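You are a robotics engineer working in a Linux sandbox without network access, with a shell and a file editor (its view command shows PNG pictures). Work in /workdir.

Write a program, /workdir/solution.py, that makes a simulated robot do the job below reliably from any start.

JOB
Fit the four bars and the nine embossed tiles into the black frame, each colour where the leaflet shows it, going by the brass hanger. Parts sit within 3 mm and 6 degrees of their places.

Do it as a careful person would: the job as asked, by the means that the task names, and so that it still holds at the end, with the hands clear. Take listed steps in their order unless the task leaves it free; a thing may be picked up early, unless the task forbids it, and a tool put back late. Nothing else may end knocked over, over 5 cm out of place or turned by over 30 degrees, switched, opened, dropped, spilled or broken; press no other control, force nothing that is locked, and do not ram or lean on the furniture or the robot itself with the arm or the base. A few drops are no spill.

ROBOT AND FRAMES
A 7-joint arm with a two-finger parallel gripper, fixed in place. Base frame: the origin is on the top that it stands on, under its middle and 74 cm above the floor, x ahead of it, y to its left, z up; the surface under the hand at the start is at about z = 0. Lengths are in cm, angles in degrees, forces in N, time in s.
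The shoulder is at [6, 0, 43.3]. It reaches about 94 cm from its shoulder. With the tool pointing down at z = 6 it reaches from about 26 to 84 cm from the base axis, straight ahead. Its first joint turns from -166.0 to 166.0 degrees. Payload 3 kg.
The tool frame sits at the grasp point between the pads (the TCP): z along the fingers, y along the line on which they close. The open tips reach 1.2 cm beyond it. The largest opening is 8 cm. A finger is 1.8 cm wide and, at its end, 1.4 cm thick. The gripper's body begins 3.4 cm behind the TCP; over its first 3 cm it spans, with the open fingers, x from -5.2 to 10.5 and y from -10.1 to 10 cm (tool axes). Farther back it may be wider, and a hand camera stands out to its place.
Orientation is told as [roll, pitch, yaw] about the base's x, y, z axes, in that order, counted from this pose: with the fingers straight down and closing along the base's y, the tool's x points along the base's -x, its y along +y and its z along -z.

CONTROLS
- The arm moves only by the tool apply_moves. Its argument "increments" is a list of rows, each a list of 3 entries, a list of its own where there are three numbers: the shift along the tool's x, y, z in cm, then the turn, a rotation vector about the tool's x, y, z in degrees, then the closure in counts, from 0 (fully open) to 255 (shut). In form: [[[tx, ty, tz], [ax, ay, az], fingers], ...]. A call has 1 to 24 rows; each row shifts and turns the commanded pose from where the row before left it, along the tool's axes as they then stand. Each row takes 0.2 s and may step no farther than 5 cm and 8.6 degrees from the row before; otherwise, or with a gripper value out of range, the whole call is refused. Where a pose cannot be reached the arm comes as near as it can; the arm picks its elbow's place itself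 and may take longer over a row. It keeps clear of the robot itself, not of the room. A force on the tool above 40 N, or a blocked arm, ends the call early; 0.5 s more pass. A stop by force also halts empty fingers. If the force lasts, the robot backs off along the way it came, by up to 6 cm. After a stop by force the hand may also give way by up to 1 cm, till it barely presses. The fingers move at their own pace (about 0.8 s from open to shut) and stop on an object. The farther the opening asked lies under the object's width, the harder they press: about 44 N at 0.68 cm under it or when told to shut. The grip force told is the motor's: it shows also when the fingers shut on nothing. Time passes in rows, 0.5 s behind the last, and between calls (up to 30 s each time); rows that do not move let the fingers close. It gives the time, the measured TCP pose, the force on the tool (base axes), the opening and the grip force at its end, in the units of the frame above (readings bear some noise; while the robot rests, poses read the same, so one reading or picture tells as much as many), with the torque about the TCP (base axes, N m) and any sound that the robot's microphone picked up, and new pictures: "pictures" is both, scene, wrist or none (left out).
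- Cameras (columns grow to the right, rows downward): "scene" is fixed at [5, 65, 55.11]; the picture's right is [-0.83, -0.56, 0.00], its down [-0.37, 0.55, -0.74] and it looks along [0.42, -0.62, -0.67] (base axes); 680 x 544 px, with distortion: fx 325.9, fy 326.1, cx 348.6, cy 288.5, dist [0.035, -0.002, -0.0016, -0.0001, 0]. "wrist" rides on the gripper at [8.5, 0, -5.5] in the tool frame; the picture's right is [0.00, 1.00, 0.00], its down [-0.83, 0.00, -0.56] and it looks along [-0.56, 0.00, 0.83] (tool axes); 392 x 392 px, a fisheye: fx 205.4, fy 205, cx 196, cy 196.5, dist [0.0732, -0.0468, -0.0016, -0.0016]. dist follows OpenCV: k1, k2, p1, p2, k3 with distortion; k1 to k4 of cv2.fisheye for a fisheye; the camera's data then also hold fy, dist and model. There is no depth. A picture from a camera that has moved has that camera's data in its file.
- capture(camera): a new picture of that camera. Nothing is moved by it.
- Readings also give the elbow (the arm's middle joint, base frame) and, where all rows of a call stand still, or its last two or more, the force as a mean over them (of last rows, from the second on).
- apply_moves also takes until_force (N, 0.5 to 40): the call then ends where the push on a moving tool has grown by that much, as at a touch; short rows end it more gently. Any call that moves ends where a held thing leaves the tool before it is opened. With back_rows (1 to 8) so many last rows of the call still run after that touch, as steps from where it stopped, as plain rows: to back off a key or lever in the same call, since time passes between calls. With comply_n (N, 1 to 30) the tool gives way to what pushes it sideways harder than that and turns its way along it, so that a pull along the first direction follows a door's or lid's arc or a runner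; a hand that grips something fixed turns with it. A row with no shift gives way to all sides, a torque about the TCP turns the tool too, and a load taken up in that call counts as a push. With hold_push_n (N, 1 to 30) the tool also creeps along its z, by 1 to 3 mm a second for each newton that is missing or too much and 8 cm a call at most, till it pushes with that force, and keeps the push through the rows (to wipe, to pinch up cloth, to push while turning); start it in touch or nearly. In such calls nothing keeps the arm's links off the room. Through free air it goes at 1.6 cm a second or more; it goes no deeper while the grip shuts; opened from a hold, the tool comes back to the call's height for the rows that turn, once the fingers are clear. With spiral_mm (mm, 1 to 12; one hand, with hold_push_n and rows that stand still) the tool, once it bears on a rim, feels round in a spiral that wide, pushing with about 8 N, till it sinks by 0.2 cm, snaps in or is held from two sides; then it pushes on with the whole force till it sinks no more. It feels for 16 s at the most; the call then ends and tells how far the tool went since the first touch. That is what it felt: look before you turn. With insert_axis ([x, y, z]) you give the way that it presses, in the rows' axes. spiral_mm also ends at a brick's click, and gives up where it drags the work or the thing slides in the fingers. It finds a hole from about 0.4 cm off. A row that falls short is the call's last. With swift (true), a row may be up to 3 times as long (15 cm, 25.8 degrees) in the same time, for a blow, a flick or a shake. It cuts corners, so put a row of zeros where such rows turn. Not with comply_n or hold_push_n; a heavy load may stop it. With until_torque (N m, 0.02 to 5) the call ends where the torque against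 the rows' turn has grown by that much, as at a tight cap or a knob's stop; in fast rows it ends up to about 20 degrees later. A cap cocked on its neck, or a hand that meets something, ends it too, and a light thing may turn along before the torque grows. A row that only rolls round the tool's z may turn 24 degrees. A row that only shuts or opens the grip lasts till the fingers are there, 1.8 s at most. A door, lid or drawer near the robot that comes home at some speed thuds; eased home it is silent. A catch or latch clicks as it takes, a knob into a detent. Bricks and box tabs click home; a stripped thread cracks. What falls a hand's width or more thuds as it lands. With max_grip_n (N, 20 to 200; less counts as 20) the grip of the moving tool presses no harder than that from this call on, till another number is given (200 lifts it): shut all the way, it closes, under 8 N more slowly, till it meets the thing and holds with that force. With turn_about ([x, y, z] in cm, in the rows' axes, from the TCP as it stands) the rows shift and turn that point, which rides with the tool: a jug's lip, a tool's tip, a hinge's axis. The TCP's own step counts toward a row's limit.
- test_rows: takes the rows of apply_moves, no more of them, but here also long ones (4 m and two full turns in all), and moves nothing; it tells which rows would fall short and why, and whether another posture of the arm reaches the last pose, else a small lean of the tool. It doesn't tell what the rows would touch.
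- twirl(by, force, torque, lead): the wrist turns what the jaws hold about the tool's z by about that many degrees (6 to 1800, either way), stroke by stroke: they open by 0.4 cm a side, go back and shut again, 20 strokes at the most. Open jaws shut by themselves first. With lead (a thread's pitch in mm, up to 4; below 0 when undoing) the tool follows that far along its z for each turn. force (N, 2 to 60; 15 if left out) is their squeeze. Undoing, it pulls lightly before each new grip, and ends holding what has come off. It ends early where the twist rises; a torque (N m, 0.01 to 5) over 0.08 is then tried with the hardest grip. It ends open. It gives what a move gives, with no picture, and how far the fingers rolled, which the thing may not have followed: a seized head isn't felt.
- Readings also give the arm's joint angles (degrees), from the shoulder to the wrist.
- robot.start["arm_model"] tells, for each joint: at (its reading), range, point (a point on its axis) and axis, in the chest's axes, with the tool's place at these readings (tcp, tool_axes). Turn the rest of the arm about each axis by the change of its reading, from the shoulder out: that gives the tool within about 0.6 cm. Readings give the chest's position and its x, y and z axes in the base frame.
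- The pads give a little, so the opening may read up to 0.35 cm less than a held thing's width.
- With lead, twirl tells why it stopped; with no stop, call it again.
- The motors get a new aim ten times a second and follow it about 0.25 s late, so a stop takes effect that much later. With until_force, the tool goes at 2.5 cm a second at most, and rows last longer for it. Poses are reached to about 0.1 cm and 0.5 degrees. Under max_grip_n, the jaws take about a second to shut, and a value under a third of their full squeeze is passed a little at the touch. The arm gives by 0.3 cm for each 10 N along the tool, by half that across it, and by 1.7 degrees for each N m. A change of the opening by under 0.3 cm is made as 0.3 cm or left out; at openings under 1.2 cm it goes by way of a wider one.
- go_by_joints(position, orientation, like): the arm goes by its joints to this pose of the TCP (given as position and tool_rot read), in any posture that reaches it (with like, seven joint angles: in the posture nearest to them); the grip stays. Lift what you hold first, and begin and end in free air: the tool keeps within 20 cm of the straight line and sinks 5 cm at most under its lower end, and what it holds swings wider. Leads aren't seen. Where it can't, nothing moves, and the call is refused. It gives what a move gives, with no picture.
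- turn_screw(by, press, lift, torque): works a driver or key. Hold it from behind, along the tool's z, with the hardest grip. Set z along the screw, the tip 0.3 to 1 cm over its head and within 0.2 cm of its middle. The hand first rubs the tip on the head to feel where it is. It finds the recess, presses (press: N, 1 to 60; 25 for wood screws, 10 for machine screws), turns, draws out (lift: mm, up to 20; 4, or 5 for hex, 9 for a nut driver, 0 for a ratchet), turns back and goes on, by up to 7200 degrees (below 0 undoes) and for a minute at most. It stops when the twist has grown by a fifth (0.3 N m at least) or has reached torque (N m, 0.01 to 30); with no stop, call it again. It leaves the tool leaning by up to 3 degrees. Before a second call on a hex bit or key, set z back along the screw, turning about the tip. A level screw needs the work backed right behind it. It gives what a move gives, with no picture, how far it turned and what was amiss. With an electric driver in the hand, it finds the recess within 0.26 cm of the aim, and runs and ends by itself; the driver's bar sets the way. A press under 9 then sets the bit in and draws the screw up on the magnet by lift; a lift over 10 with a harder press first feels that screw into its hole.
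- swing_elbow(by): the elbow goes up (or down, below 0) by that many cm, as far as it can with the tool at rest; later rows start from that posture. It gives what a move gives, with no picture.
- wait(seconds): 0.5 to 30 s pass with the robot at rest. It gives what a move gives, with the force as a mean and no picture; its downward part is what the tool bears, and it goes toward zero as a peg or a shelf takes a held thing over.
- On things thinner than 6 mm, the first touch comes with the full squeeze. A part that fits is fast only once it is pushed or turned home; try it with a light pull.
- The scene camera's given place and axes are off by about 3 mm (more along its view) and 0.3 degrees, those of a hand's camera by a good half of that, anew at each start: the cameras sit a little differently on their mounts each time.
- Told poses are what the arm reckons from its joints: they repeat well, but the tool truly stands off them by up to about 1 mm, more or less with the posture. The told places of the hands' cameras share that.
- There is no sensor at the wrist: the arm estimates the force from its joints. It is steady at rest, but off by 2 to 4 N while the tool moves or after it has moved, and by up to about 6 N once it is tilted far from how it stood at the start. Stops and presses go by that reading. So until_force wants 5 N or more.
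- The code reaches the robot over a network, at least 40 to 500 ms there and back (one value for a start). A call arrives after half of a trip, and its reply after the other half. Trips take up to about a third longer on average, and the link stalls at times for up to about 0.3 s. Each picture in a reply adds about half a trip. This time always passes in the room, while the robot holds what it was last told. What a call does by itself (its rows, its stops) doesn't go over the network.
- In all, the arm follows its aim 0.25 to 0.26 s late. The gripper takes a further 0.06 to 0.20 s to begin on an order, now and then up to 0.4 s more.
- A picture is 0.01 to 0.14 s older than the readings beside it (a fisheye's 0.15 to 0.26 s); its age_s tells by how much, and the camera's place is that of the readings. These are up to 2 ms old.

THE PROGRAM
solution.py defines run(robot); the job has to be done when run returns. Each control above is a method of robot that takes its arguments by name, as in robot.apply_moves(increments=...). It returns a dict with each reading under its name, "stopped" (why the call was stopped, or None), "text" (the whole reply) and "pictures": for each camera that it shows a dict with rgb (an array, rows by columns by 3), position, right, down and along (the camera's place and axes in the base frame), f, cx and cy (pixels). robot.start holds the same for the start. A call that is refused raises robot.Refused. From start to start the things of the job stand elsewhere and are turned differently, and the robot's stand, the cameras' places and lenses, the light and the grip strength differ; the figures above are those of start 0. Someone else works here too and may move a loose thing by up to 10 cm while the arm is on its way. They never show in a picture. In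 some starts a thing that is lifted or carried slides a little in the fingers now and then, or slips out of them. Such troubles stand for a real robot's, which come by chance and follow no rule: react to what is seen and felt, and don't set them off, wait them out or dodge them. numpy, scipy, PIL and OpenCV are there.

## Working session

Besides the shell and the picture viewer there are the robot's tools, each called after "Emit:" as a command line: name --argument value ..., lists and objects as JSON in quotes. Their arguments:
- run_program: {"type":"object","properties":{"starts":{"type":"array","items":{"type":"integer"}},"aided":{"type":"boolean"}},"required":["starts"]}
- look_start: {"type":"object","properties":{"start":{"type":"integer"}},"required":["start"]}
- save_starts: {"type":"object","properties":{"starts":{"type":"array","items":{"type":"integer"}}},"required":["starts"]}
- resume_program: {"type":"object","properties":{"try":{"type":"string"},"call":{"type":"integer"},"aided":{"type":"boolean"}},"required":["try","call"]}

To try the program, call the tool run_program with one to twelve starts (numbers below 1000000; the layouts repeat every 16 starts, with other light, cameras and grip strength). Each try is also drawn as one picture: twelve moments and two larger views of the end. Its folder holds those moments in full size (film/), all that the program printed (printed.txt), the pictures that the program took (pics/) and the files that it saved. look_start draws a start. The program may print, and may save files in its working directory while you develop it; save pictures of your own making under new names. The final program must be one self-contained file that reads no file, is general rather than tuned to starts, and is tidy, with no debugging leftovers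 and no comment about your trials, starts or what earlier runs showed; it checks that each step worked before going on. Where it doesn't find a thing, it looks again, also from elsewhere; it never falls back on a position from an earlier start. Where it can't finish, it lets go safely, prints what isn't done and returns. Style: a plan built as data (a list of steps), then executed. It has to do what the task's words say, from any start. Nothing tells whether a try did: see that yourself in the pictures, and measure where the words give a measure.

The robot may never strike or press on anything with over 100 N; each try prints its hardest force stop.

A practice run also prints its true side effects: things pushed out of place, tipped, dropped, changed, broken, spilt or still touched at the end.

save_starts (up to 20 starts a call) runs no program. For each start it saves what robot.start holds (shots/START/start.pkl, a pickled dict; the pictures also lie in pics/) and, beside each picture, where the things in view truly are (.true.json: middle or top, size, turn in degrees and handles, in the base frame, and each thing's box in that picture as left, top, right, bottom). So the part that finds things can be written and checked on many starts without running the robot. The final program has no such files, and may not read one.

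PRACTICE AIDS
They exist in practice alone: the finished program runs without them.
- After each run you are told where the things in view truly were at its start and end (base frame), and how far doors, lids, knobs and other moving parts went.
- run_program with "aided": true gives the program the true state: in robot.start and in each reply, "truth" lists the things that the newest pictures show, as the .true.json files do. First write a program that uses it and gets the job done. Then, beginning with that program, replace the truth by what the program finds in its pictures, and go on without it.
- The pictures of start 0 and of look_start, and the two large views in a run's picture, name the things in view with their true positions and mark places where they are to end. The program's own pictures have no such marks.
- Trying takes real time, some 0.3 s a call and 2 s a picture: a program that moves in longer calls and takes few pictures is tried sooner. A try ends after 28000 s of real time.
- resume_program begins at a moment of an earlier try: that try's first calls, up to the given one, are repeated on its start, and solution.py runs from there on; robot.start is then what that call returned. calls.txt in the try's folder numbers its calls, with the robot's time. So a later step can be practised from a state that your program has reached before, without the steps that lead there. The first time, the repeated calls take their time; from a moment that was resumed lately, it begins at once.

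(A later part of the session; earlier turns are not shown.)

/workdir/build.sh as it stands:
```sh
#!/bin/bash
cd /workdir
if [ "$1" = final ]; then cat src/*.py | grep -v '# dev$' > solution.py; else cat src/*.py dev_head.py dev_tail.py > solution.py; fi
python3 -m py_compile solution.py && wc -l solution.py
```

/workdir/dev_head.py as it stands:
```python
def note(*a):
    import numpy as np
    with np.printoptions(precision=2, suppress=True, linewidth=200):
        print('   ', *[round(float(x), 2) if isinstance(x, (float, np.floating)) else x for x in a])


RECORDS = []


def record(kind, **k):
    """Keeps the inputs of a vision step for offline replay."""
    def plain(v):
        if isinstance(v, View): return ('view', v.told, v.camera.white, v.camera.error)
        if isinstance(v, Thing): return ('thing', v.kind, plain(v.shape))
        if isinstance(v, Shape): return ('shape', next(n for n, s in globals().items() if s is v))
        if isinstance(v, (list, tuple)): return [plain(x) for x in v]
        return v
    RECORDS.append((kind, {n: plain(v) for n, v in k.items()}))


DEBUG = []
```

```bash
cd /workdir && cp -r src src_v24 && ./build.sh && cat ev.sh ev2.sh && tail -5 solution.py
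```

```text
1893 solution.py
#!/bin/bash
for r in "$@"; do echo == $r; grep -E 'DROP|MISPLACE|Trouble|press|CRASH|hardest|force stop' runs/$r/notes.txt | sed -E 's/  */ /g; s/Trouble at .fit the [a-z ]*.: /! /; s/ 0\. 0\. 0\. / /; s/ 0\. 0\. 0\. 0\. //; s/the //g; s/ is not seen in fingers/ gone/; s/pressed and wiped [a-z]* tile/wipe/; s/ \[[^]]*\]$/&/; s/does not sit in its place/out/; s/force on tool changed.*/touch/; s/ tile//' | uniq -f1 | cut -c1-70 | head -${N:-80} | tr '\n' ';'; echo; done
#!/bin/bash
for r in "$@"; do echo == $r; grep -E 'DROP|FLIPPED|Trouble|examined|staging|CRASH|force on' /workdir/runs/$r/notes.txt | grep -v 'on purpose' | sed -E 's/  */ /g; s/Trouble at .fit the [a-z ]*.: /! /; s/ tile//; s/examined ([a-z]*) ([0-9]) \[ ?([-0-9.]*) ([-0-9.]*) ([-0-9.]*) [^]]*\]/ex \1 \2 (\3 \4 \5)/; s/DROP ([a-z]*) \[ ?([-0-9.]*) ([-0-9.]*) .*/DROP \1 \2 \3/; s/force on the tool changed.*/touch/' | uniq -f1 | cut -c1-80 | head -${N:-70} | tr '\n' ';'; echo; done
    except Exception:
        _print('CRASH', traceback.format_exc())
    finally:
        pickle.dump(log.log, open('log.pkl', 'wb')); pickle.dump(RECORDS, open('records.pkl', 'wb')); open('notes.txt', 'w').write('\n'.join(lines) + '\n')
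        builtins.print('\n'.join(l[:150] if 'CRASH' not in l else l[-700:] for l in lines if l[5] != ' ' or 'press' in l or 'staging' in l or 'unfolded' in l)[-900:])
```

Emit:
run_program --starts '[66,76,77,78,79,80,81,82,83,84,85,86]' --aided false

```text
start 66: the program ran to its end; ended at 542 s after 344 calls; force stops 0; side effects: none; picture: runs/034_start66/film.png
truly, at the start (base frame, cm): tile frame middle [33.4, 30.8, 0.9], turned -82.0 degrees; dark bar middle [13.0, 60.2, 1.1], turned -133.0 degrees; dark bar middle [31.5, 59.8, 1.4], turned -90.0 degrees; pale bar middle [25.7, 64.3, 1.4], turned 81.0 degrees; pale bar middle [36.0, 53.4, 1.4], turned 75.0 degrees; purple embossed tile middle [27.4, 3.1, 1.9], turned -53.0 degrees; orange embossed tile middle [42.0, -5.8, 1.7], turned 3.0 degrees; teal embossed tile middle [21.1, 6.2, 1.9], turned -98.0 degrees; green embossed tile middle [20.1, -1.4, 1.9], turned -98.0 degrees; silver embossed tile middle [41.6, 13.9, 1.9], turned -63.0 degrees; pink embossed tile middle [22.1, 13.7, 1.9], turned -98.0 degrees; red embossed tile middle [39.8, 2.0, 1.9], turned -127.0 degrees; blue embossed tile middle [30.2, 14.6, 1.9], turned 131.0 degrees; yellow embossed tile middle [26.4, -5.1, 1.9], turned 89.0 degrees; inked tile board middle [29.5, 4.0, 0.4], turned -98.0 degrees; tile panel leaflet middle [56.3, 40.1, 13.3], turned -89.0 degrees
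truly, at the end (base frame, cm): tile frame middle [33.9, 30.0, 0.9], turned -82.0 degrees; dark bar middle [30.6, 29.5, 1.2], turned -82.0 degrees; dark bar middle [35.9, 30.3, 1.2], turned -82.0 degrees; pale bar middle [33.6, 27.2, 1.2], turned 8.0 degrees; pale bar middle [32.8, 32.6, 1.2], turned 8.0 degrees; purple embossed tile middle [27.1, 34.4, 1.7], turned 8.0 degrees; orange embossed tile middle [27.8, 29.1, 1.7], turned 98.0 degrees; teal embossed tile middle [28.6, 23.8, 1.7], turned -82.0 degrees; green embossed tile middle [32.5, 35.2, 1.7], turned -82.0 degrees; silver embossed tile middle [33.1, 29.9, 1.7], turned 8.0 degrees; pink embossed tile middle [34.0, 24.6, 1.7], turned -83.0 degrees; red embossed tile middle [37.7, 35.9, 1.7], turned -82.0 degrees; blue embossed tile middle [38.5, 30.6, 1.7], turned -172.0 degrees; yellow embossed tile middle [39.3, 25.3, 1.7], turned 98.0 degrees; tile panel leaflet middle [56.3, 40.1, 13.3], turned -89.0 degrees; frame bar board middle [30.0, 60.8, 0.4], turned -90.0 degrees
  63     unfolded 0 0 [36. 53. 16. -0.  0. 75.] [ 61.  35.  -0. 113.  -0.  33. -14.]
  74 Trouble at 'fit the first pale bar': stopped in row 3: the held thing left the tool; the commanded pose is now the measured one
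  85     unfolded 0 0 [36. 52. 16. -0. -0. 72.] [ 60.  33.  -0. 115.  -0.  32. -12.]
 197     unfolded 1 0 [ 36.  -1.  16.  39.  -2. 169.] [  -4.    9.    1.  156.    2.   41. -178.]
 341       press purple tile 0.01
 344     unfolded 0 0 [  38.   34.   19.   -0.   -0. -180.] [  48.   14.   -1.  143.    1.   23. -134.]
 344 All four bars and nine tiles sit in the frame.

start 76: the program ran to its end; ended at 510 s after 326 calls; force stops 0; side effects: none; picture: runs/034_start76/film.png
truly, at the start (base frame, cm): tile frame middle [29.0, 26.2, 0.9], turned -89.0 degrees; dark bar middle [18.3, 44.9, 1.3], turned -170.0 degrees; dark bar middle [32.5, 55.4, 1.4], turned -85.0 degrees; pale bar middle [27.6, 54.9, 1.4], turned -85.0 degrees; pale bar middle [38.2, 59.9, 1.4], turned -105.0 degrees; purple embossed tile middle [27.8, -1.2, 1.9], turned -89.0 degrees; orange embossed tile middle [38.4, -10.9, 1.9], turned -80.0 degrees; teal embossed tile middle [20.2, -1.3, 1.9], turned -89.0 degrees; green embossed tile middle [20.4, -8.9, 1.9], turned -89.0 degrees; silver embossed tile middle [40.5, 5.8, 1.9], turned -1.0 degrees; pink embossed tile middle [20.0, 6.3, 1.9], turned -89.0 degrees; red embossed tile middle [39.4, -2.3, 1.9], turned 6.0 degrees; blue embossed tile middle [27.6, 6.4, 1.9], turned -89.0 degrees; yellow embossed tile middle [32.2, -13.2, 1.9], turned -120.0 degrees; frame bar board middle [30.9, 56.2, 0.4], turned -85.0 degrees
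truly, at the end (base frame, cm): tile frame middle [29.0, 25.9, 0.9], turned -89.0 degrees; dark bar middle [31.1, 26.0, 1.2], turned -89.0 degrees; dark bar middle [25.7, 25.9, 1.2], turned -89.0 degrees; pale bar middle [28.4, 28.6, 1.2], turned -179.0 degrees; pale bar middle [28.4, 23.2, 1.2], turned -179.0 degrees; purple embossed tile middle [22.9, 31.2, 1.7], turned -89.0 degrees; orange embossed tile middle [23.1, 25.8, 1.7], turned 1.0 degrees; teal embossed tile middle [23.0, 20.4, 1.7], turned -90.0 degrees; green embossed tile middle [28.3, 31.2, 1.7], turned -89.0 degrees; silver embossed tile middle [28.4, 25.8, 1.7], turned 1.0 degrees; pink embossed tile middle [28.4, 20.5, 1.7], turned -89.0 degrees; red embossed tile middle [33.6, 31.3, 1.7], turned 91.0 degrees; blue embossed tile middle [33.7, 26.0, 1.7], turned 1.0 degrees; yellow embossed tile middle [33.9, 20.6, 1.7], turned -89.0 degrees; tile panel leaflet middle [57.4, 22.9, 13.3], turned -92.0 degrees; frame bar board middle [31.0, 56.3, 0.4], turned -85.0 degrees
  19     unfolded 0 0 [36. 45. 16.  0. -5. 10.] [ 60.  26.  -3. 130.  -6.  20.  52.]
  42     unfolded 0 0 [36. 55. 16.  0. -0. 95.] [ 61.  37.   0. 108.  -0.  34. -33.]
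 154     unfolded 0 0 [36.  7. 16. -0. 10.  2.] [ 11.   4.   2. 166.   5.  20.   5.]
 225     unfolded 0 0 [36.  6. 16. -0.  0. -2.] [  7.   4.   3. 171.  -3.   5.  16.]
 323       press purple tile 0.08
 326     unfolded 0 0 [38. 31. 19.  0. -0.  1.] [ 44.  12.   0. 147.  -0.  21.  44.]
 326 All four bars and nine tiles sit in the frame.

start 77: the program ran to its end; ended at 590 s after 379 calls; force stops 0; side effects: none; picture: runs/034_start77/film.png
truly, at the start (base frame, cm): tile frame middle [29.7, 14.1, 0.9], turned -2.0 degrees; dark bar middle [20.5, 37.3, 1.4], turned 79.0 degrees; dark bar middle [33.6, 35.7, 1.4], turned 91.0 degrees; pale bar middle [25.9, 46.2, 1.4], turned -91.0 degrees; pale bar middle [41.0, 40.7, 1.4], turned 107.0 degrees; purple embossed tile middle [29.0, -13.3, 1.9], turned -84.0 degrees; orange embossed tile middle [42.1, -20.3, 1.9], turned 61.0 degrees; teal embossed tile middle [21.4, -14.1, 1.9], turned -84.0 degrees; green embossed tile middle [22.2, -21.7, 1.9], turned -84.0 degrees; silver embossed tile middle [35.8, -2.2, 1.9], turned 29.0 degrees; pink embossed tile middle [22.6, -8.2, 1.9], turned 94.0 degrees; red embossed tile middle [37.4, -9.6, 1.9], turned -117.0 degrees; blue embossed tile middle [28.1, -5.7, 1.9], turned -84.0 degrees; yellow embossed tile middle [33.4, -23.1, 1.9], turned 52.0 degrees; inked tile board middle [30.1, -14.2, 0.4], turned -84.0 degrees; craft foil roll middle [63.0, -38.0, 7.5], turned 90.0 degrees
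truly, at the end (base frame, cm): tile frame middle [30.3, 13.9, 0.9], turned -2.0 degrees; dark bar middle [30.2, 10.6, 1.2], turned -2.0 degrees; dark bar middle [30.3, 16.0, 1.2], turned 178.0 degrees; pale bar middle [32.9, 13.2, 1.2], turned -92.0 degrees; pale bar middle [27.6, 13.4, 1.2], turned 88.0 degrees; purple embossed tile middle [24.7, 8.1, 1.7], turned -92.0 degrees; orange embossed tile middle [30.0, 7.8, 1.7], turned 88.0 degrees; teal embossed tile middle [35.4, 7.7, 1.7], turned -2.0 degrees; green embossed tile middle [24.9, 13.4, 1.7], turned -2.0 degrees; silver embossed tile middle [30.3, 13.2, 1.7], turned 88.0 degrees; pink embossed tile middle [35.6, 13.0, 1.7], turned 178.0 degrees; red embossed tile middle [25.1, 18.8, 1.7], turned -92.0 degrees; blue embossed tile middle [30.4, 18.6, 1.7], turned -92.0 degrees; yellow embossed tile middle [35.8, 18.5, 1.7], turned 88.0 degrees; tile panel leaflet middle [58.2, 13.0, 13.3], turned -91.0 degrees; inked tile board middle [30.1, -14.2, 0.4], turned -84.0 degrees
  12     unfolded 0 0 [ 38.  16.  19.  -0.   0. 110.] [ 24.   2.   2. 164.  -1.  15. -82.]
  45     unfolded 0 0 [36. 37. 16.  0. -0. 79.] [ 52.  20.  -1. 141.   1.  19. -28.]
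 217     staging pink tile square_takes
 217     staging teal tile square_takes
 218     unfolded 0 0 [ 36. -14.  16.  23.  25. -83.] [-41.  11.   7. 153.  34.  42.  20.]
 257     unfolded 0 0 [36. -2. 16. -0. -0. 28.] [ -6.   4.   1. 172.  -2.   4. -31.]
 292     unfolded 0 -60 [ 36. -13.  16.  -0.  10.   6.] [ 20.   8. -40. 162.   4.  20. -29.]
 315     unfolded 0 0 [ 36. -22.  16.   0.  -0.   0.] [-35.  10.  -0. 160.   1.  10. -37.]
 367       press orange tile 0.03
 376       press teal tile 0.06
 379     unfolded 0 0 [38.  8. 19. -0.  0. 88.] [ 13.  -2.   1. 168.  -1.  14. -73.]
 379 All four bars and nine tiles sit in the frame.

start 78: the program ran to its end; ended at 823 s after 466 calls; force stops 0; side effects: none; picture: runs/034_start78/film.png
truly, at the start (base frame, cm): tile frame middle [27.6, 26.6, 0.9], turned -84.0 degrees; dark bar middle [14.0, 46.4, 1.4], turned -68.0 degrees; dark bar middle [25.8, 55.6, 1.4], turned -78.0 degrees; pale bar middle [20.9, 54.6, 1.4], turned -78.0 degrees; pale bar middle [32.6, 62.2, 1.4], turned -35.0 degrees; purple embossed tile middle [24.9, -0.3, 1.9], turned -89.0 degrees; orange embossed tile middle [37.4, -16.4, 1.5], turned 38.0 degrees; teal embossed tile middle [17.3, -0.4, 1.9], turned -89.0 degrees; green embossed tile middle [17.5, -8.0, 1.9], turned -89.0 degrees; silver embossed tile middle [34.4, 10.2, 1.9], turned -35.0 degrees; pink embossed tile middle [17.1, 7.2, 1.9], turned -89.0 degrees; red embossed tile middle [35.2, -5.5, 1.9], turned -71.0 degrees; blue embossed tile middle [26.7, 10.3, 1.9], turned -57.0 degrees; yellow embossed tile middle [25.8, -14.7, 1.8], turned 163.0 degrees; frame bar board middle [24.1, 56.3, 0.4], turned -78.0 degrees; tile panel leaflet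 middle [51.0, 25.2, 13.3], turned -89.0 degrees
truly, at the end (base frame, cm): tile frame middle [27.4, 27.1, 0.9], turned -84.0 degrees; dark bar middle [29.5, 27.3, 1.2], turned -83.0 degrees; dark bar middle [24.1, 26.7, 1.2], turned -84.0 degrees; pale bar middle [26.5, 29.7, 1.2], turned -174.0 degrees; pale bar middle [27.1, 24.3, 1.2], turned 7.0 degrees; purple embossed tile middle [20.8, 31.7, 1.7], turned -84.0 degrees; orange embossed tile middle [21.5, 26.5, 1.7], turned 97.0 degrees; teal embossed tile middle [22.1, 21.1, 1.7], turned -83.0 degrees; green embossed tile middle [26.2, 32.3, 1.7], turned -84.0 degrees; silver embossed tile middle [26.7, 26.9, 1.7], turned 6.0 degrees; pink embossed tile middle [27.3, 21.7, 1.7], turned -83.0 degrees; red embossed tile middle [31.5, 32.9, 1.7], turned 6.0 degrees; blue embossed tile middle [32.1, 27.5, 1.7], turned 6.0 degrees; yellow embossed tile middle [32.8, 22.3, 1.7], turned -84.0 degrees; tile panel leaflet middle [51.0, 25.2, 13.3], turned -89.0 degrees; frame bar board middle [24.1, 56.3, 0.4], turned -78.0 degrees
.   56. -174.]
 353     staging teal tile square_takes
 364 Trouble at 'fit the teal tile': stopped in row 3: the held thing left the tool; the commanded pose is now the measured one
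 377     unfolded 0 0 [38. 54. 19.  0.  0. -0.] [ 59.  33.   0. 110.  -0.  37.  59.]
 378     unfolded 0 0 [38. 54. 19.  0. -0. -0.] [ 59.  33.   0. 110.  -0.  37.  60.]
 379     unfolded 0 0 [38. 54. 19.  0.  0. -0.] [ 59.  33.   0. 110.  -0.  37.  60.]
 394     unfolded 0 0 [  36.   -0.   16.  -16.    0. -179.] [  -4.    4.    3.  166.   -1.   20. -180.]
 397 Trouble at 'fit the teal tile': the teal tile is not where it was
 432     unfolded 0 0 [ 36. -16.  16.  10.  -9. 127.] [ -35.    8.    7.  160.   16.   22. -172.]
 463       press purple tile 0.02
 466     unfolded 0 0 [  38.   32.   19.   -0.    0. -180.] [  43.   12.    2.  147.   -0.   21. -135.]
 466 All four bars and nine tiles sit in the frame.

start 79: the program ran to its end; ended at 601 s after 336 calls; force stops 0; side effects: none; picture: runs/034_start79/film.png
truly, at the start (base frame, cm): tile frame middle [29.8, 26.8, 0.9], turned -80.0 degrees; dark bar middle [21.1, 57.2, 1.4], turned -65.0 degrees; dark bar middle [33.3, 53.0, 1.4], turned -90.0 degrees; pale bar middle [28.3, 53.0, 1.4], turned -90.0 degrees; pale bar middle [39.4, 53.3, 1.4], turned -90.0 degrees; purple embossed tile middle [29.6, -4.3, 1.9], turned 88.0 degrees; orange embossed tile middle [42.6, -11.1, 1.9], turned -34.0 degrees; teal embossed tile middle [20.3, -3.7, 1.9], turned -82.0 degrees; green embossed tile middle [21.4, -11.3, 1.9], turned -82.0 degrees; silver embossed tile middle [38.9, 12.0, 1.7], turned 69.0 degrees; pink embossed tile middle [19.2, 3.8, 1.9], turned -82.0 degrees; red embossed tile middle [42.5, 2.3, 1.6], turned 125.0 degrees; blue embossed tile middle [24.8, 8.4, 1.9], turned 55.0 degrees; yellow embossed tile middle [31.6, -11.4, 1.9], turned -32.0 degrees; frame bar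 board middle [31.8, 54.0, 0.4], turned -90.0 degrees
truly, at the end (base frame, cm): tile frame middle [29.5, 26.7, 0.9], turned -80.0 degrees; dark bar middle [26.2, 26.1, 1.2], turned -80.0 degrees; dark bar middle [31.6, 27.0, 1.2], turned -80.0 degrees; pale bar middle [28.5, 29.2, 1.2], turned -170.0 degrees; pale bar middle [29.4, 23.9, 1.2], turned -170.0 degrees; purple embossed tile middle [22.7, 30.9, 1.7], turned 100.0 degrees; orange embossed tile middle [23.6, 25.7, 1.7], turned 100.0 degrees; teal embossed tile middle [24.4, 20.2, 1.7], turned -80.0 degrees; green embossed tile middle [28.0, 31.8, 1.7], turned -81.0 degrees; silver embossed tile middle [28.9, 26.6, 1.7], turned 100.0 degrees; pink embossed tile middle [29.7, 21.1, 1.7], turned -80.0 degrees; red embossed tile middle [33.2, 32.7, 1.7], turned -170.0 degrees; blue embossed tile middle [34.2, 27.4, 1.7], turned 99.0 degrees; yellow embossed tile middle [35.2, 22.2, 1.7], turned 10.0 degrees; tile panel leaflet middle [57.6, 22.4, 13.3], turned -88.0 degrees; frame bar board middle [31.8, 54.0, 0.4], turned -90.0 degrees
 228     unfolded 1 0 [ 36.  12.  16.  -2.  17. 160.] [  30.    6.   -9.  163.  -33.   19. -107.]
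 251     unfolded 0 0 [36. -4. 16.  0. 10. -2.] [ -4.   4.  -5. 166.  -2.  20.  -4.]
 322       press orange tile -0.02
 333       press purple tile 0.02
 336     unfolded 0 0 [38. 31. 19. -0. -0.  9.] [ 43.  11.   1. 148.  -1.  21.  35.]
 336 All four bars and nine tiles sit in the frame.

start 80: the program ran to its end; ended at 502 s after 329 calls; force stops 0; side effects: none; picture: runs/034_start80/film.png
truly, at the start (base frame, cm): tile frame middle [31.1, 17.7, 0.9], turned -88.0 degrees; dark bar middle [20.9, 40.7, 1.4], turned -80.0 degrees; dark bar middle [30.2, 50.1, 1.4], turned -83.0 degrees; pale bar middle [25.2, 45.9, 1.4], turned 104.0 degrees; pale bar middle [40.8, 47.2, 1.4], turned 114.0 degrees; purple embossed tile middle [33.0, -6.9, 1.9], turned -56.0 degrees; orange embossed tile middle [42.0, -14.3, 1.9], turned 14.0 degrees; teal embossed tile middle [21.1, -6.0, 1.9], turned -88.0 degrees; green embossed tile middle [21.4, -13.6, 1.9], turned -88.0 degrees; silver embossed tile middle [37.5, 3.6, 1.9], turned -177.0 degrees; pink embossed tile middle [20.9, 1.6, 1.9], turned -88.0 degrees; red embossed tile middle [40.5, -5.4, 1.9], turned 147.0 degrees; blue embossed tile middle [28.5, 1.8, 1.9], turned -88.0 degrees; yellow embossed tile middle [31.4, -20.2, 1.8], turned -121.0 degrees; tile panel leaflet middle [57.6, 20.2, 13.3], turned -87.0 degrees; frame bar board middle [28.6, 50.9, 0.4], turned -83.0 degrees
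truly, at the end (base frame, cm): tile frame middle [31.5, 18.2, 0.9], turned -89.0 degrees; dark bar middle [33.5, 18.2, 1.2], turned -89.0 degrees; dark bar middle [28.1, 18.1, 1.2], turned -89.0 degrees; pale bar middle [30.8, 20.9, 1.2], turned 1.0 degrees; pale bar middle [30.9, 15.5, 1.2], turned 1.0 degrees; purple embossed tile middle [25.3, 23.6, 1.7], turned 1.0 degrees; orange embossed tile middle [25.4, 18.2, 1.7], turned -179.0 degrees; teal embossed tile middle [25.5, 12.6, 1.7], turned -88.0 degrees; green embossed tile middle [30.6, 23.5, 1.7], turned -89.0 degrees; silver embossed tile middle [30.7, 18.2, 1.7], turned -178.0 degrees; pink embossed tile middle [30.8, 12.7, 1.7], turned -89.0 degrees; red embossed tile middle [36.0, 23.6, 1.7], turned -179.0 degrees; blue embossed tile middle [36.1, 18.3, 1.7], turned 1.0 degrees; yellow embossed tile middle [36.2, 12.8, 1.7], turned -88.0 degrees; tile panel leaflet middle [57.6, 20.2, 13.3], turned -87.0 degrees; inked tile board middle [29.7, -6.7, 0.4], turned -88.0 degrees
 229     unfolded 0 0 [  36.    4.   16.   -0.   -0. -177.] [   8.    4.   -1.  172.   -2.    5. -174.]
 298     unfolded 0 0 [ 36. -14.  16.   0.   0.  14.] [-24.   6.  -1. 167.   1.   7. -40.]
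 329     unfolded 0 0 [ 38.  20.  19.   0.   0. 126.] [ 28.   4.   4. 160.  -1.  16. -93.]
 329 All four bars and nine tiles sit in the frame.

start 81: the program ran to its end; ended at 517 s after 352 calls; force stops 0; side effects: none; picture: runs/034_start81/film.png
truly, at the start (base frame, cm): tile frame middle [30.5, 23.4, 0.9], turned -89.0 degrees; dark bar middle [17.7, 49.9, 1.4], turned -50.0 degrees; dark bar middle [31.7, 51.9, 1.4], turned -94.0 degrees; pale bar middle [26.7, 52.2, 1.4], turned -94.0 degrees; pale bar middle [41.0, 43.1, 1.4], turned -74.0 degrees; purple embossed tile middle [26.5, -1.8, 1.9], turned -99.0 degrees; orange embossed tile middle [35.2, -6.3, 1.9], turned 160.0 degrees; teal embossed tile middle [19.0, -0.6, 1.9], turned -99.0 degrees; green embossed tile middle [17.8, -8.1, 1.9], turned -99.0 degrees; silver embossed tile middle [38.8, 7.3, 1.9], turned -28.0 degrees; pink embossed tile middle [20.3, 6.9, 1.9], turned -99.0 degrees; red embossed tile middle [40.8, -0.4, 1.9], turned 133.0 degrees; blue embossed tile middle [27.8, 5.7, 1.9], turned -99.0 degrees; yellow embossed tile middle [25.8, -14.5, 1.9], turned -118.0 degrees; tile panel leaflet middle [55.9, 28.1, 13.3], turned -89.0 degrees; inked tile board middle [27.4, -2.9, 0.4], turned -99.0 degrees
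truly, at the end (base frame, cm): tile frame middle [30.9, 22.7, 0.9], turned -90.0 degrees; dark bar middle [27.5, 22.7, 1.2], turned -90.0 degrees; dark bar middle [32.9, 22.7, 1.2], turned -90.0 degrees; pale bar middle [30.2, 19.9, 1.2], turned -180.0 degrees; pale bar middle [30.2, 25.4, 1.2], turned -180.0 degrees; purple embossed tile middle [24.8, 28.0, 1.7], turned -90.0 degrees; orange embossed tile middle [24.8, 22.7, 1.7], turned -179.0 degrees; teal embossed tile middle [24.8, 17.2, 1.7], turned -89.0 degrees; green embossed tile middle [30.1, 28.0, 1.7], turned -90.0 degrees; silver embossed tile middle [30.2, 22.6, 1.7], turned -1.0 degrees; pink embossed tile middle [30.2, 17.2, 1.7], turned -90.0 degrees; red embossed tile middle [35.5, 28.1, 1.7], turned -180.0 degrees; blue embossed tile middle [35.5, 22.6, 1.7], turned 0.0 degrees; yellow embossed tile middle [35.6, 17.3, 1.7], turned -89.0 degrees; tile panel leaflet middle [55.9, 28.1, 13.3], turned -89.0 degrees; inked tile board middle [27.4, -2.9, 0.4], turned -99.0 degrees
  18     unfolded 0 0 [36. 52. 16.  0.  0. 86.] [ 60.  33.   0. 116.  -0.  31. -26.]
 282     staging teal tile square_takes
 300     unfolded 0 0 [ 36.   3.  16.  15.   0. 179.] [   4.    4.    1.  167.    2.   20. -176.]
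 352     unfolded 0 0 [ 38.  25.  19.  -0.   0. 133.] [ 37.   7.   1. 155.  -1.  18. -95.]
 352 All four bars and nine tiles sit in the frame.

start 82: the program ran to its end; ended at 649 s after 363 calls; force stops 0; side effects: none; picture: runs/034_start82/film.png
truly, at the start (base frame, cm): tile frame middle [33.4, 30.8, 0.9], turned -82.0 degrees; dark bar middle [13.0, 60.2, 1.1], turned -133.0 degrees; dark bar middle [31.5, 59.8, 1.4], turned -90.0 degrees; pale bar middle [25.7, 64.3, 1.4], turned 81.0 degrees; pale bar middle [36.0, 53.4, 1.4], turned 75.0 degrees; purple embossed tile middle [27.4, 3.1, 1.9], turned -53.0 degrees; orange embossed tile middle [42.0, -5.8, 1.7], turned 3.0 degrees; teal embossed tile middle [21.1, 6.2, 1.9], turned -98.0 degrees; green embossed tile middle [20.1, -1.4, 1.9], turned -98.0 degrees; silver embossed tile middle [41.6, 13.9, 1.9], turned -63.0 degrees; pink embossed tile middle [22.1, 13.7, 1.9], turned -98.0 degrees; red embossed tile middle [39.8, 2.0, 1.9], turned -127.0 degrees; blue embossed tile middle [30.2, 14.6, 1.9], turned 131.0 degrees; yellow embossed tile middle [26.4, -5.1, 1.9], turned 89.0 degrees; craft foil roll middle [63.0, -18.0, 7.5], turned 90.0 degrees; inked tile board middle [29.5, 4.0, 0.4], turned -98.0 degrees
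truly, at the end (base frame, cm): tile frame middle [33.0, 29.7, 0.9], turned -83.0 degrees; dark bar middle [29.8, 29.3, 1.2], turned -83.0 degrees; dark bar middle [35.1, 30.0, 1.2], turned -83.0 degrees; pale bar middle [32.8, 26.9, 1.2], turned 7.0 degrees; pale bar middle [32.1, 32.3, 1.2], turned 7.0 degrees; purple embossed tile middle [26.3, 34.2, 1.7], turned -84.0 degrees; orange embossed tile middle [27.1, 28.9, 1.7], turned 97.0 degrees; teal embossed tile middle [27.7, 23.5, 1.7], turned -83.0 degrees; green embossed tile middle [31.7, 34.9, 1.7], turned -83.0 degrees; silver embossed tile middle [32.4, 29.6, 1.7], turned 8.0 degrees; pink embossed tile middle [33.2, 24.2, 1.7], turned -82.0 degrees; red embossed tile middle [37.0, 35.6, 1.7], turned -83.0 degrees; blue embossed tile middle [37.7, 30.3, 1.7], turned -172.0 degrees; yellow embossed tile middle [38.4, 25.0, 1.7], turned 97.0 degrees; tile panel leaflet middle [56.3, 40.1, 13.3], turned -89.0 degrees; inked tile board middle [29.5, 4.0, 0.4], turned -98.0 degrees
  18     unfolded 0 0 [36. 60. 16.  0.  0. 90.] [ 63.  42.   0.  98.   0.  39. -27.]
 257       press pink tile 0.05
 305       press purple tile 0.03
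 331       press teal tile -0.01
 363     unfolded 0 0 [ 38.  31.  19.   0.  -0. 138.] [ 41.  12.   3. 148.  -1.  21. -93.]
 363 All four bars and nine tiles sit in the frame.

start 83: the program ran to its end; ended at 601 s after 331 calls; force stops 0; side effects: none; picture: runs/034_start83/film.png
truly, at the start (base frame, cm): tile frame middle [29.1, 26.2, 0.9], turned -90.0 degrees; dark bar middle [17.3, 46.2, 1.4], turned -89.0 degrees; dark bar middle [29.3, 50.8, 1.4], turned 77.0 degrees; pale bar middle [25.3, 51.7, 1.4], turned -98.0 degrees; pale bar middle [41.4, 54.1, 1.4], turned -57.0 degrees; purple embossed tile middle [31.2, -2.1, 1.9], turned -134.0 degrees; orange embossed tile middle [39.4, -9.7, 1.9], turned 90.0 degrees; teal embossed tile middle [20.7, -0.6, 1.9], turned -87.0 degrees; green embossed tile middle [23.5, -14.9, 1.8], turned 76.0 degrees; silver embossed tile middle [37.4, 10.3, 1.9], turned -34.0 degrees; pink embossed tile middle [20.4, 7.0, 1.9], turned -87.0 degrees; red embossed tile middle [38.9, 1.6, 1.9], turned 118.0 degrees; blue embossed tile middle [28.3, 9.6, 1.9], turned 140.0 degrees; yellow embossed tile middle [31.8, -12.8, 1.9], turned 143.0 degrees; frame bar board middle [28.9, 52.3, 0.4], turned -98.0 degrees; tile panel leaflet middle [55.2, 21.8, 13.3], turned -89.0 degrees
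truly, at the end (base frame, cm): tile frame middle [29.6, 25.7, 0.9], turned -91.0 degrees; dark bar middle [31.6, 25.6, 1.2], turned -91.0 degrees; dark bar middle [26.2, 25.7, 1.2], turned 89.0 degrees; pale bar middle [28.9, 28.3, 1.2], turned 179.0 degrees; pale bar middle [28.9, 22.9, 1.2], turned -1.0 degrees; purple embossed tile middle [23.6, 31.0, 1.7], turned -91.0 degrees; orange embossed tile middle [23.5, 25.7, 1.7], turned 178.0 degrees; teal embossed tile middle [23.3, 20.3, 1.7], turned -91.0 degrees; green embossed tile middle [28.9, 31.0, 1.7], turned 89.0 degrees; silver embossed tile middle [28.9, 25.7, 1.7], turned -1.0 degrees; pink embossed tile middle [28.8, 20.2, 1.7], turned -91.0 degrees; red embossed tile middle [34.3, 30.9, 1.7], turned 179.0 degrees; blue embossed tile middle [34.2, 25.5, 1.7], turned 179.0 degrees; yellow embossed tile middle [34.1, 20.1, 1.7], turned 179.0 degrees; tile panel leaflet middle [55.2, 21.8, 13.3], turned -89.0 degrees; frame bar board middle [28.9, 52.3, 0.4], turned -98.0 degrees
  86     unfolded 0 0 [ 36.  54.  16.  -0.   0. 123.] [ 60.  36.   1. 111.  -1.  34. -61.]
 224     unfolded 0 0 [ 36.  10.  16.  -0.   0. 147.] [  19.    5.    0.  170.   -1.    6. -127.]
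 296     unfolded 0 0 [ 36. -10.  16.  -0.   0. -90.] [-16.   5.  -2. 170.   2.   6.  70.]
 328       press purple tile 0.03
 331     unfolded 0 0 [38. 31. 19.  0.  0. -1.] [ 43.  12.   1. 147.   0.  21.  44.]
 331 All four bars and nine tiles sit in the frame.

start 84: the program ran to its end; ended at 560 s after 365 calls; force stops 0; side effects: none; picture: runs/034_start84/film.png
truly, at the start (base frame, cm): tile frame middle [31.6, 19.4, 0.9], turned -80.0 degrees; dark bar middle [18.0, 44.4, 1.4], turned 55.0 degrees; dark bar middle [31.8, 47.8, 1.4], turned 90.0 degrees; pale bar middle [25.6, 46.2, 1.4], turned -92.0 degrees; pale bar middle [40.6, 39.7, 1.4], turned 80.0 degrees; purple embossed tile middle [25.9, -4.9, 1.9], turned -16.0 degrees; orange embossed tile middle [42.9, -15.1, 1.6], turned 56.0 degrees; teal embossed tile middle [19.5, -6.6, 1.9], turned -89.0 degrees; green embossed tile middle [19.7, -14.2, 1.9], turned -89.0 degrees; silver embossed tile middle [42.0, -1.6, 1.7], turned -93.0 degrees; pink embossed tile middle [19.4, 1.0, 1.9], turned -89.0 degrees; red embossed tile middle [34.7, -6.2, 1.9], turned -89.0 degrees; blue embossed tile middle [28.2, 4.7, 1.9], turned 176.0 degrees; yellow embossed tile middle [28.6, -18.9, 1.9], turned 121.0 degrees; inked tile board middle [28.2, -7.4, 0.4], turned -89.0 degrees; craft foil roll middle [63.0, -33.0, 7.5], turned 90.0 degrees
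truly, at the end (base frame, cm): tile frame middle [31.1, 19.0, 0.9], turned -78.0 degrees; dark bar middle [27.8, 18.3, 1.2], turned 102.0 degrees; dark bar middle [33.1, 19.4, 1.2], turned 102.0 degrees; pale bar middle [31.0, 16.2, 1.2], turned -168.0 degrees; pale bar middle [29.9, 21.5, 1.2], turned 12.0 degrees; purple embossed tile middle [24.1, 22.9, 1.7], turned 12.0 degrees; orange embossed tile middle [25.1, 17.7, 1.7], turned 102.0 degrees; teal embossed tile middle [26.3, 12.4, 1.7], turned -78.0 degrees; green embossed tile middle [29.3, 24.0, 1.7], turned -78.0 degrees; silver embossed tile middle [30.5, 18.8, 1.7], turned 13.0 degrees; pink embossed tile middle [31.5, 13.5, 1.7], turned -78.0 degrees; red embossed tile middle [34.6, 25.1, 1.7], turned 12.0 degrees; blue embossed tile middle [35.7, 19.9, 1.7], turned -78.0 degrees; yellow embossed tile middle [36.9, 14.7, 1.7], turned -168.0 degrees; tile panel leaflet middle [55.9, 19.8, 13.3], turned -93.0 degrees; frame bar board middle [29.1, 47.1, 0.4], turned -92.0 degrees
  12     unfolded 0 0 [ 38.  21.  19.   0.  -0. 118.] [ 30.   5.   4. 159.  -0.  16. -84.]
  19     unfolded 0 0 [36. 48. 16. -0. -0. 90.] [ 57.  29.   1. 124.  -1.  28. -31.]
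 228     unfolded 0 0 [36. -2. 16.  1.  7. -3.] [ -6.   3.   3. 168.   1.  15.  -2.]
 252     unfolded 0 0 [ 36.  -5.  16.   3.  19. -16.] [ -6.   6.  -4. 160.   5.  32.   2.]
 327       press teal tile 0.0
 362       press purple tile 0.03
 365     unfolded 0 0 [ 38.  23.  19.  -0.  -0. 180.] [  34.    6.    1.  157.   -0.   17. -144.]
 365 All four bars and nine tiles sit in the frame.

start 85: the program ran to its end; ended at 514 s after 343 calls; force stops 0; side effects: none; picture: runs/034_start85/film.png
truly, at the start (base frame, cm): tile frame middle [28.6, 35.6, 0.9], turned -97.0 degrees; dark bar middle [21.1, 56.3, 1.4], turned -82.0 degrees; dark bar middle [32.3, 61.9, 1.4], turned -85.0 degrees; pale bar middle [27.4, 61.5, 1.4], turned -85.0 degrees; pale bar middle [35.8, 51.6, 1.4], turned -176.0 degrees; purple embossed tile middle [28.0, 7.5, 1.9], turned -90.0 degrees; orange embossed tile middle [35.9, -7.4, 1.7], turned 81.0 degrees; teal embossed tile middle [20.4, 7.5, 1.9], turned -90.0 degrees; green embossed tile middle [20.4, -0.1, 1.9], turned -90.0 degrees; silver embossed tile middle [35.7, 19.4, 1.9], turned 91.0 degrees; pink embossed tile middle [20.4, 15.1, 1.9], turned -90.0 degrees; red embossed tile middle [40.1, 3.8, 1.9], turned -163.0 degrees; blue embossed tile middle [26.5, 20.2, 1.7], turned 116.0 degrees; yellow embossed tile middle [28.0, -0.1, 1.9], turned -90.0 degrees; craft foil roll middle [63.0, -18.0, 7.5], turned 90.0 degrees; inked tile board middle [29.0, 6.5, 0.4], turned -90.0 degrees
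truly, at the end (base frame, cm): tile frame middle [27.7, 35.2, 0.9], turned -98.0 degrees; dark bar middle [29.8, 34.9, 1.2], turned -98.0 degrees; dark bar middle [24.4, 35.7, 1.2], turned -98.0 degrees; pale bar middle [26.8, 32.6, 1.2], turned 172.0 degrees; pale bar middle [27.5, 38.0, 1.2], turned 172.0 degrees; purple embossed tile middle [22.5, 41.4, 1.7], turned -99.0 degrees; orange embossed tile middle [21.7, 36.0, 1.7], turned 171.0 degrees; teal embossed tile middle [21.0, 30.6, 1.7], turned -98.0 degrees; green embossed tile middle [27.8, 40.6, 1.7], turned -99.0 degrees; silver embossed tile middle [27.0, 35.2, 1.7], turned 82.0 degrees; pink embossed tile middle [26.3, 29.9, 1.7], turned -98.0 degrees; red embossed tile middle [33.2, 39.8, 1.7], turned -98.0 degrees; blue embossed tile middle [32.5, 34.5, 1.7], turned 82.0 degrees; yellow embossed tile middle [31.7, 29.3, 1.7], turned -8.0 degrees; tile panel leaflet middle [57.9, 42.3, 13.3], turned -91.0 degrees; inked tile board middle [29.0, 6.5, 0.4], turned -90.0 degrees
 214       press green tile -0.04
 240       press pink tile -0.02
 308     unfolded 0 0 [  36.   -6.   16.    1.    9. -100.] [-15.   4.   5. 168.  21.  15.  70.]
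 340       press pink tile -0.0
 343     unfolded 0 0 [38. 30. 19. -0.  0. -8.] [ 43.  10.   0. 149.   0.  21.  51.]
 343 All four bars and nine tiles sit in the frame.

start 86: the program ran to its end; ended at 500 s after 326 calls; force stops 0; side effects: none; picture: runs/034_start86/film.png
truly, at the start (base frame, cm): tile frame middle [35.0, 31.8, 0.9], turned -91.0 degrees; dark bar middle [14.6, 52.7, 1.1], turned -123.0 degrees; dark bar middle [32.0, 58.2, 1.4], turned -104.0 degrees; pale bar middle [26.3, 60.6, 1.4], turned -90.0 degrees; pale bar middle [38.7, 54.4, 1.4], turned -99.0 degrees; purple embossed tile middle [29.5, 6.6, 1.9], turned 6.0 degrees; orange embossed tile middle [42.4, -5.4, 1.6], turned 74.0 degrees; teal embossed tile middle [20.3, 8.7, 1.9], turned -94.0 degrees; green embossed tile middle [19.8, 1.1, 1.9], turned -94.0 degrees; silver embossed tile middle [36.0, 15.4, 1.9], turned -94.0 degrees; pink embossed tile middle [22.4, 15.7, 1.9], turned -25.0 degrees; red embossed tile middle [36.1, 6.1, 1.9], turned 148.0 degrees; blue embossed tile middle [28.4, 15.8, 1.9], turned -94.0 degrees; yellow embossed tile middle [27.4, 0.7, 1.9], turned -94.0 degrees; tile panel leaflet middle [56.8, 42.4, 13.3], turned -92.0 degrees; inked tile board middle [28.8, 7.2, 0.4], turned -94.0 degrees
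truly, at the end (base frame, cm): tile frame middle [34.2, 32.3, 0.9], turned -90.0 degrees; dark bar middle [30.8, 32.3, 1.2], turned -90.0 degrees; dark bar middle [36.2, 32.2, 1.2], turned -90.0 degrees; pale bar middle [33.6, 29.5, 1.2], turned 180.0 degrees; pale bar middle [33.6, 34.9, 1.2], turned 180.0 degrees; purple embossed tile middle [28.1, 37.6, 1.7], turned 0.0 degrees; orange embossed tile middle [28.1, 32.2, 1.7], turned 90.0 degrees; teal embossed tile middle [28.1, 26.8, 1.7], turned -90.0 degrees; green embossed tile middle [33.5, 37.6, 1.7], turned -91.0 degrees; silver embossed tile middle [33.4, 32.2, 1.7], turned -90.0 degrees; pink embossed tile middle [33.5, 26.8, 1.7], turned 0.0 degrees; red embossed tile middle [38.8, 37.7, 1.7], turned 180.0 degrees; blue embossed tile middle [38.8, 32.3, 1.7], turned -90.0 degrees; yellow embossed tile middle [39.0, 26.9, 1.7], turned 0.0 degrees; tile panel leaflet middle [56.8, 42.4, 13.3], turned -92.0 degrees; frame bar board middle [29.8, 61.6, 0.4], turned -90.0 degrees
  62     unfolded 0 0 [36. 54. 16.  7. -8. 80.] [ 57.  34.   4. 118.   4.  19. -25.]
 112     unfolded 0 0 [ 36.   6.  16.   0.  -0. -31.] [ 11.   4.   1. 172.   2.   4.  41.]
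 182     unfolded 0 0 [ 36.   1.  16.  47.  -2. 170.] [  -4.   11.    4.  152.    2.   47. -177.]
 323       press purple tile 0.02
 326     unfolded 0 0 [  38.   38.   19.    0.    0. -180.] [  49.   17.    1.  138.   -0.   25. -130.]
 326 All four bars and nine tiles sit in the frame.
```

```bash
cd /workdir && ls runs/034_start78 && ./ev2.sh 034_start{66,76,77,78,79,80,81,82,83,84,85,86}; cat nn.sh
```

```text
calls.txt
film
film.png
log.pkl
notes.txt
pics
printed.txt
records.pkl
solution.py
== 034_start66
 74 ! stopped in row 3: the held thing left the tool; the commanded pose is now ; 126 ## 126 apply_moves stopped in row 6: the touch; 341 ## 341 apply_moves stopped in row 24: the touch;
== 034_start76
 323 ## 323 apply_moves stopped in row 23: the touch;
== 034_start77
 88 ## 88 apply_moves stopped in row 3: the touch; 91 ## 91 apply_moves stopped in row 6: the touch; 113 ## 113 apply_moves stopped in row 3: the touch; 217 staging pink square_takes; 217 staging teal square_takes; 230 ## 230 apply_moves stopped in row 12: the touch; 367 ## 367 apply_moves stopped in row 23: the touch; 376 ## 376 apply_moves stopped in row 24: the touch;
== 034_start78
 132 ## 132 apply_moves stopped in row 5: the touch; 146 ! stopped in row 3: the held thing left the tool; the commanded pose is now; 165 ex yellow 4 (26.16 -16.24 1.62) 11.26 0.57 [72, 36]; 224 ! stopped in row 1: the held thing left the tool; the commanded pose is now; 243 ex green 3 (21.56 -7.47 1.91) 0.0 0.6 [64, 36]; 263 ## 263 apply_moves stopped in row 3: the touch; 269 staging pink square_takes; 284 ## 284 apply_moves stopped in row 12: the touch; 353 staging teal square_takes; 364 ! stopped in row 3: the held thing left the tool; the commanded pose is now; 393 ex teal 5 (28.12 -0.19 1.92) 0.0 0.6 [83, 36]; 397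 ! the teal is not where it was; 463 ## 463 apply_moves stopped in row 23: the touch;
== 034_start79
 82 ## 82 apply_moves stopped in row 5: the touch; 151 ## 151 apply_moves stopped in row 4: the touch; 322 ## 322 apply_moves stopped in row 24: the touch; 333 ## 333 apply_moves stopped in row 24: the touch;
== 034_start80
 81 ## 81 apply_moves stopped in row 6: the touch; 175 ## 175 apply_moves stopped in row 3: the touch;
== 034_start81
 59 ## 59 apply_moves stopped in row 6: the touch; 62 ## 62 apply_moves stopped in row 2: the touch; 282 staging teal square_takes; 296 ## 296 apply_moves stopped in row 12: the touch;
== 034_start82
 37 ## 37 apply_moves stopped in row 6: the touch; 147 ## 147 apply_moves stopped in row 4: the touch; 195 ## 195 apply_moves stopped in row 3: the touch; 220 ## 220 apply_moves stopped in row 3: the touch; 223 ## 223 apply_moves stopped in row 3: the touch; 234 ## 234 apply_moves stopped in row 2: the touch; 237 ## 237 apply_moves stopped in row 2: the touch; 248 ## 248 apply_moves stopped in row 3: the touch; 257 ## 257 apply_moves stopped in row 23: the touch; 305 ## 305 apply_moves stopped in row 23: the touch; 331 ## 331 apply_moves stopped in row 23: the touch;
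== 034_start83
 289 ## 289 apply_moves stopped in row 3: the touch; 328 ## 328 apply_moves stopped in row 23: the touch;
== 034_start84
 69 ## 69 apply_moves stopped in row 8: the touch; 197 ## 197 apply_moves stopped in row 3: the touch; 293 ## 293 apply_moves stopped in row 2: the touch; 296 ## 296 apply_moves stopped in row 2: the touch; 307 ## 307 apply_moves stopped in row 3: the touch; 310 ## 310 apply_moves stopped in row 3: the touch; 327 ## 327 apply_moves stopped in row 22: the touch; 362 ## 362 apply_moves stopped in row 23: the touch;
== 034_start85
 171 ## 171 apply_moves stopped in row 4: the touch; 214 ## 214 apply_moves stopped in row 24: the touch; 240 ## 240 apply_moves stopped in row 23: the touch; 340 ## 340 apply_moves stopped in row 23: the touch;
== 034_start86
 105 ## 105 apply_moves stopped in row 4: the touch; 323 ## 323 apply_moves stopped in row 24: the touch;
#!/bin/bash
awk -v a=$2 -v b=$3 '$1>=a && $1<=b' /workdir/runs/$1/notes.txt | grep -v -E '^ +[0-9]+     (red|orange|yellow|green|teal|blue|purple|pink|silver) tile \[.*\] \[' | grep -v -E 'leaflet \[|frame in survey' | sed 's/apply_moves stopped in row \([0-9]*\): the force on the tool changed.*/touch \1/; s/  */ /g' | cut -c1-${4:-130}
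```

View /workdir/runs/034_start78/film.png

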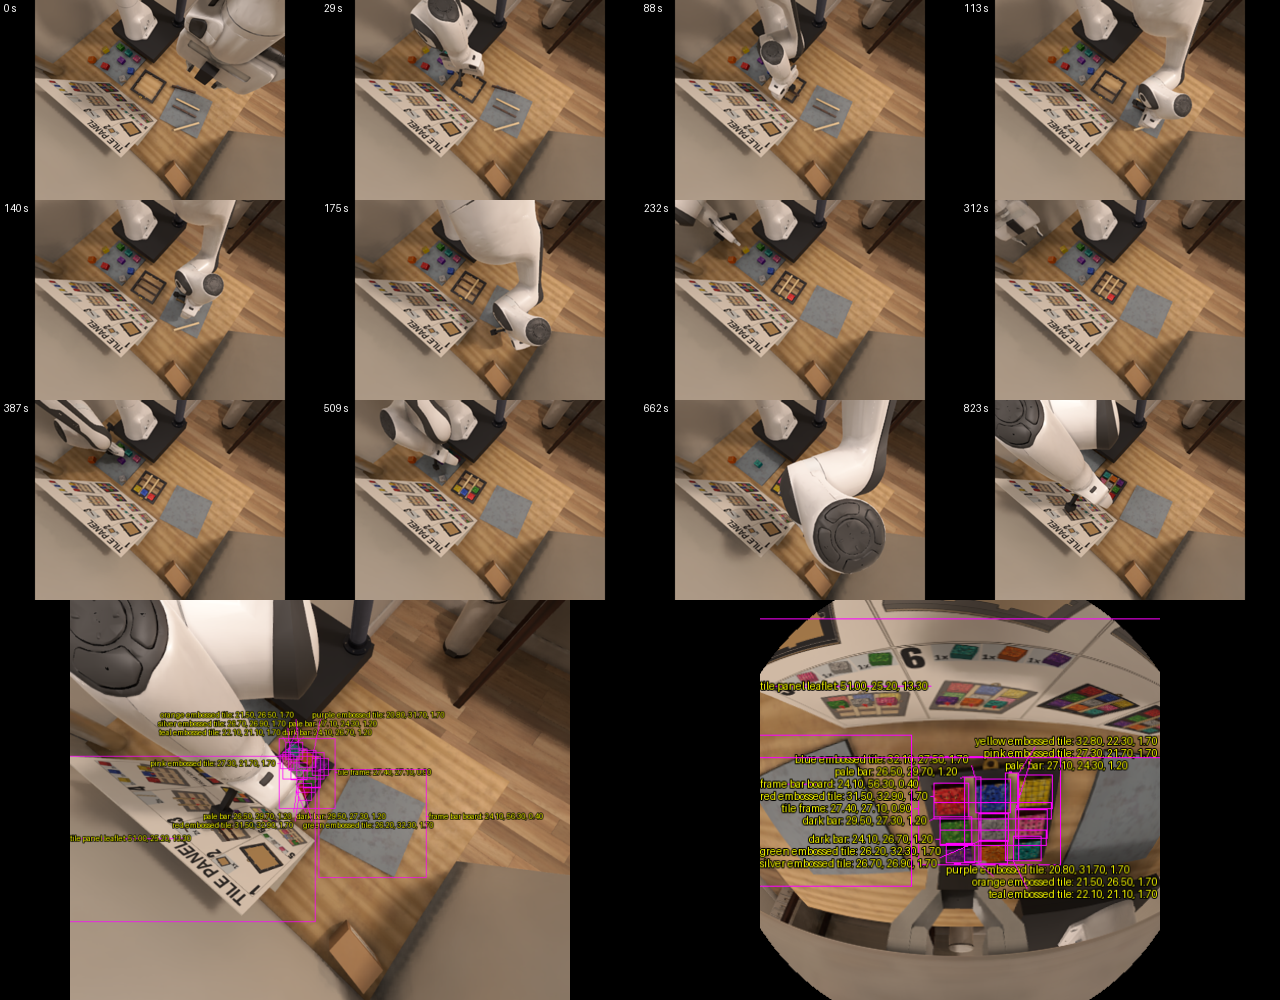

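```bash
cd /workdir && ./nn.sh 034_start78 350 430 170; cat runs/034_start78/printed.txt | tail -5 | cut -c1-200
```

```text
 350 in (1, 1) 0.6 -0.02 [ 0.9 -0.5 -0.9]
 353 frame [ 0.01 -0.14 -0.03 -0.01 -0.04 0.37] 0.98
 353 seat purple tile [-0.06 0.08 0.07 -0.2 -0.66 -0.37] 0.89 0.1
 353 home or caught 0.56 0.28
 353 staging teal tile square_takes
 355 teal tile [ -1.42 0. 1.32 0. -31. 0. ] 5.4 0.05 606.5
 356 seen [ 0.09 -0. -0. -0. -0. 0.57] 0.0 0.59 [ 10. 21. -6. 171. 11. 19. -188.]
 364 ## 364 apply_moves stopped in row 3: the held thing left the tool; the commanded pose is now the measured one
 364 Trouble at 'fit the teal tile': stopped in row 3: the held thing left the tool; the commanded pose is now the measured one
 377 unfolded 0 0 [38. 54. 19. 0. 0. -0.] [ 59. 33. 0. 110. -0. 37. 59.]
 378 unfolded 0 0 [38. 54. 19. 0. -0. -0.] [ 59. 33. 0. 110. -0. 37. 60.]
 379 unfolded 0 0 [38. 54. 19. 0. 0. -0.] [ 59. 33. 0. 110. -0. 37. 60.]
 393 examined teal tile 5 [28.12 -0.19 1.92 0. -0. 0.52] 0.0 0.6 [83, 36]
 394 unfolded 0 0 [ 36. -0. 16. -16. 0. -179.] [ -4. 4. 3. 166. -1. 20. -180.]
 396 teal tile [ -0.21 0. 1.15 0. -10. 0. ] 5.4 0.5 706.6
 397 seen [ 0.01 -0.01 0.01 0.07 -0.05 0.22] 0.09 0.0 [ 0. 20. -2. 173. -6. -3. -176.]
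 397 Trouble at 'fit the teal tile': the teal tile is not where it was
 410 teal tile [ -0.21 0. 1.15 0. -10. 0. ] 5.4 0.5 725.2
 412 seen [ 0.08 -0.01 -0. 0. -0. -0.15] 0.0 0.83 [ -12. 24. 12. 165. -47. 2. -114.]
 420 grip [-0.05 0.03 0.03 -0.09 -0.6 -0.09] [0.61 0.52 0.46]
 420 frame [-0.05 0.03 -0.01 -0.01 0.11 -0.03] 0.92
 428 in (1, -1) 0.5 0.05 [-0.1 0.4 -0.1]
 397 Trouble at 'fit the teal tile': the teal tile is not where it was
 432     unfolded 0 0 [ 36. -16.  16.  10.  -9. 127.] [ -35.    8.    7.  160.   16.   22. -172.]
 463       press purple tile 0.02
 466     unfolded 0 0 [  38.   32.   19.   -0.    0. -180.] [  43.   12.    2.  147.   -0.   21. -135.]
 466 All four bars and nine tiles sit in the frame.
```

```bash
cd /workdir && awk '$1>=376 && $1<=412' runs/034_start78/notes.txt | grep -E 'teal|unfold|forecast' | cut -c1-170; cat t36.py; python3 t36.py 034_start78 393 397 412
```

```text
 376     teal tile [28.14 -0.21  1.9  -0.   -0.   -0.17] [1.02]
 377     unfolded 0 0 [38. 54. 19.  0.  0. -0.] [ 59.  33.   0. 110.  -0.  37.  59.]
 378     unfolded 0 0 [38. 54. 19.  0. -0. -0.] [ 59.  33.   0. 110.  -0.  37.  60.]
 379     unfolded 0 0 [38. 54. 19.  0.  0. -0.] [ 59.  33.   0. 110.  -0.  37.  60.]
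 393     examined teal tile 5 [28.12 -0.19  1.92  0.   -0.    0.52] 0.0 0.6 [83, 36]
 394     unfolded 0 0 [  36.   -0.   16.  -16.    0. -179.] [  -4.    4.    3.  166.   -1.   20. -180.]
 396     teal tile [ -0.21   0.     1.15   0.   -10.     0.  ] 5.4 0.5 706.6
 397 Trouble at 'fit the teal tile': the teal tile is not where it was
 408     teal tile [30.12  8.77  1.9   0.    0.   70.69] [0.53]
 410     teal tile [ -0.21   0.     1.15   0.   -10.     0.  ] 5.4 0.5 725.2
from lib import *
# t36.py RUN calls... : montage of wrist pictures
L=log(sys.argv[1]); ims=[]
for c in map(int,sys.argv[2:]):
    while not (isinstance(L[c][2],dict) and L[c][2].get('pictures')): c+=1
    im=cv2.resize(L[c][2]['pictures']['wrist']['rgb'][::-1,::-1,::-1],None,fx=1.6,fy=1.6,interpolation=cv2.INTER_CUBIC); cv2.putText(im,str(c),(5,20),0,.7,(0,255,255),2); ims.append(im)
tile_images(ims,3,'m.png')
```

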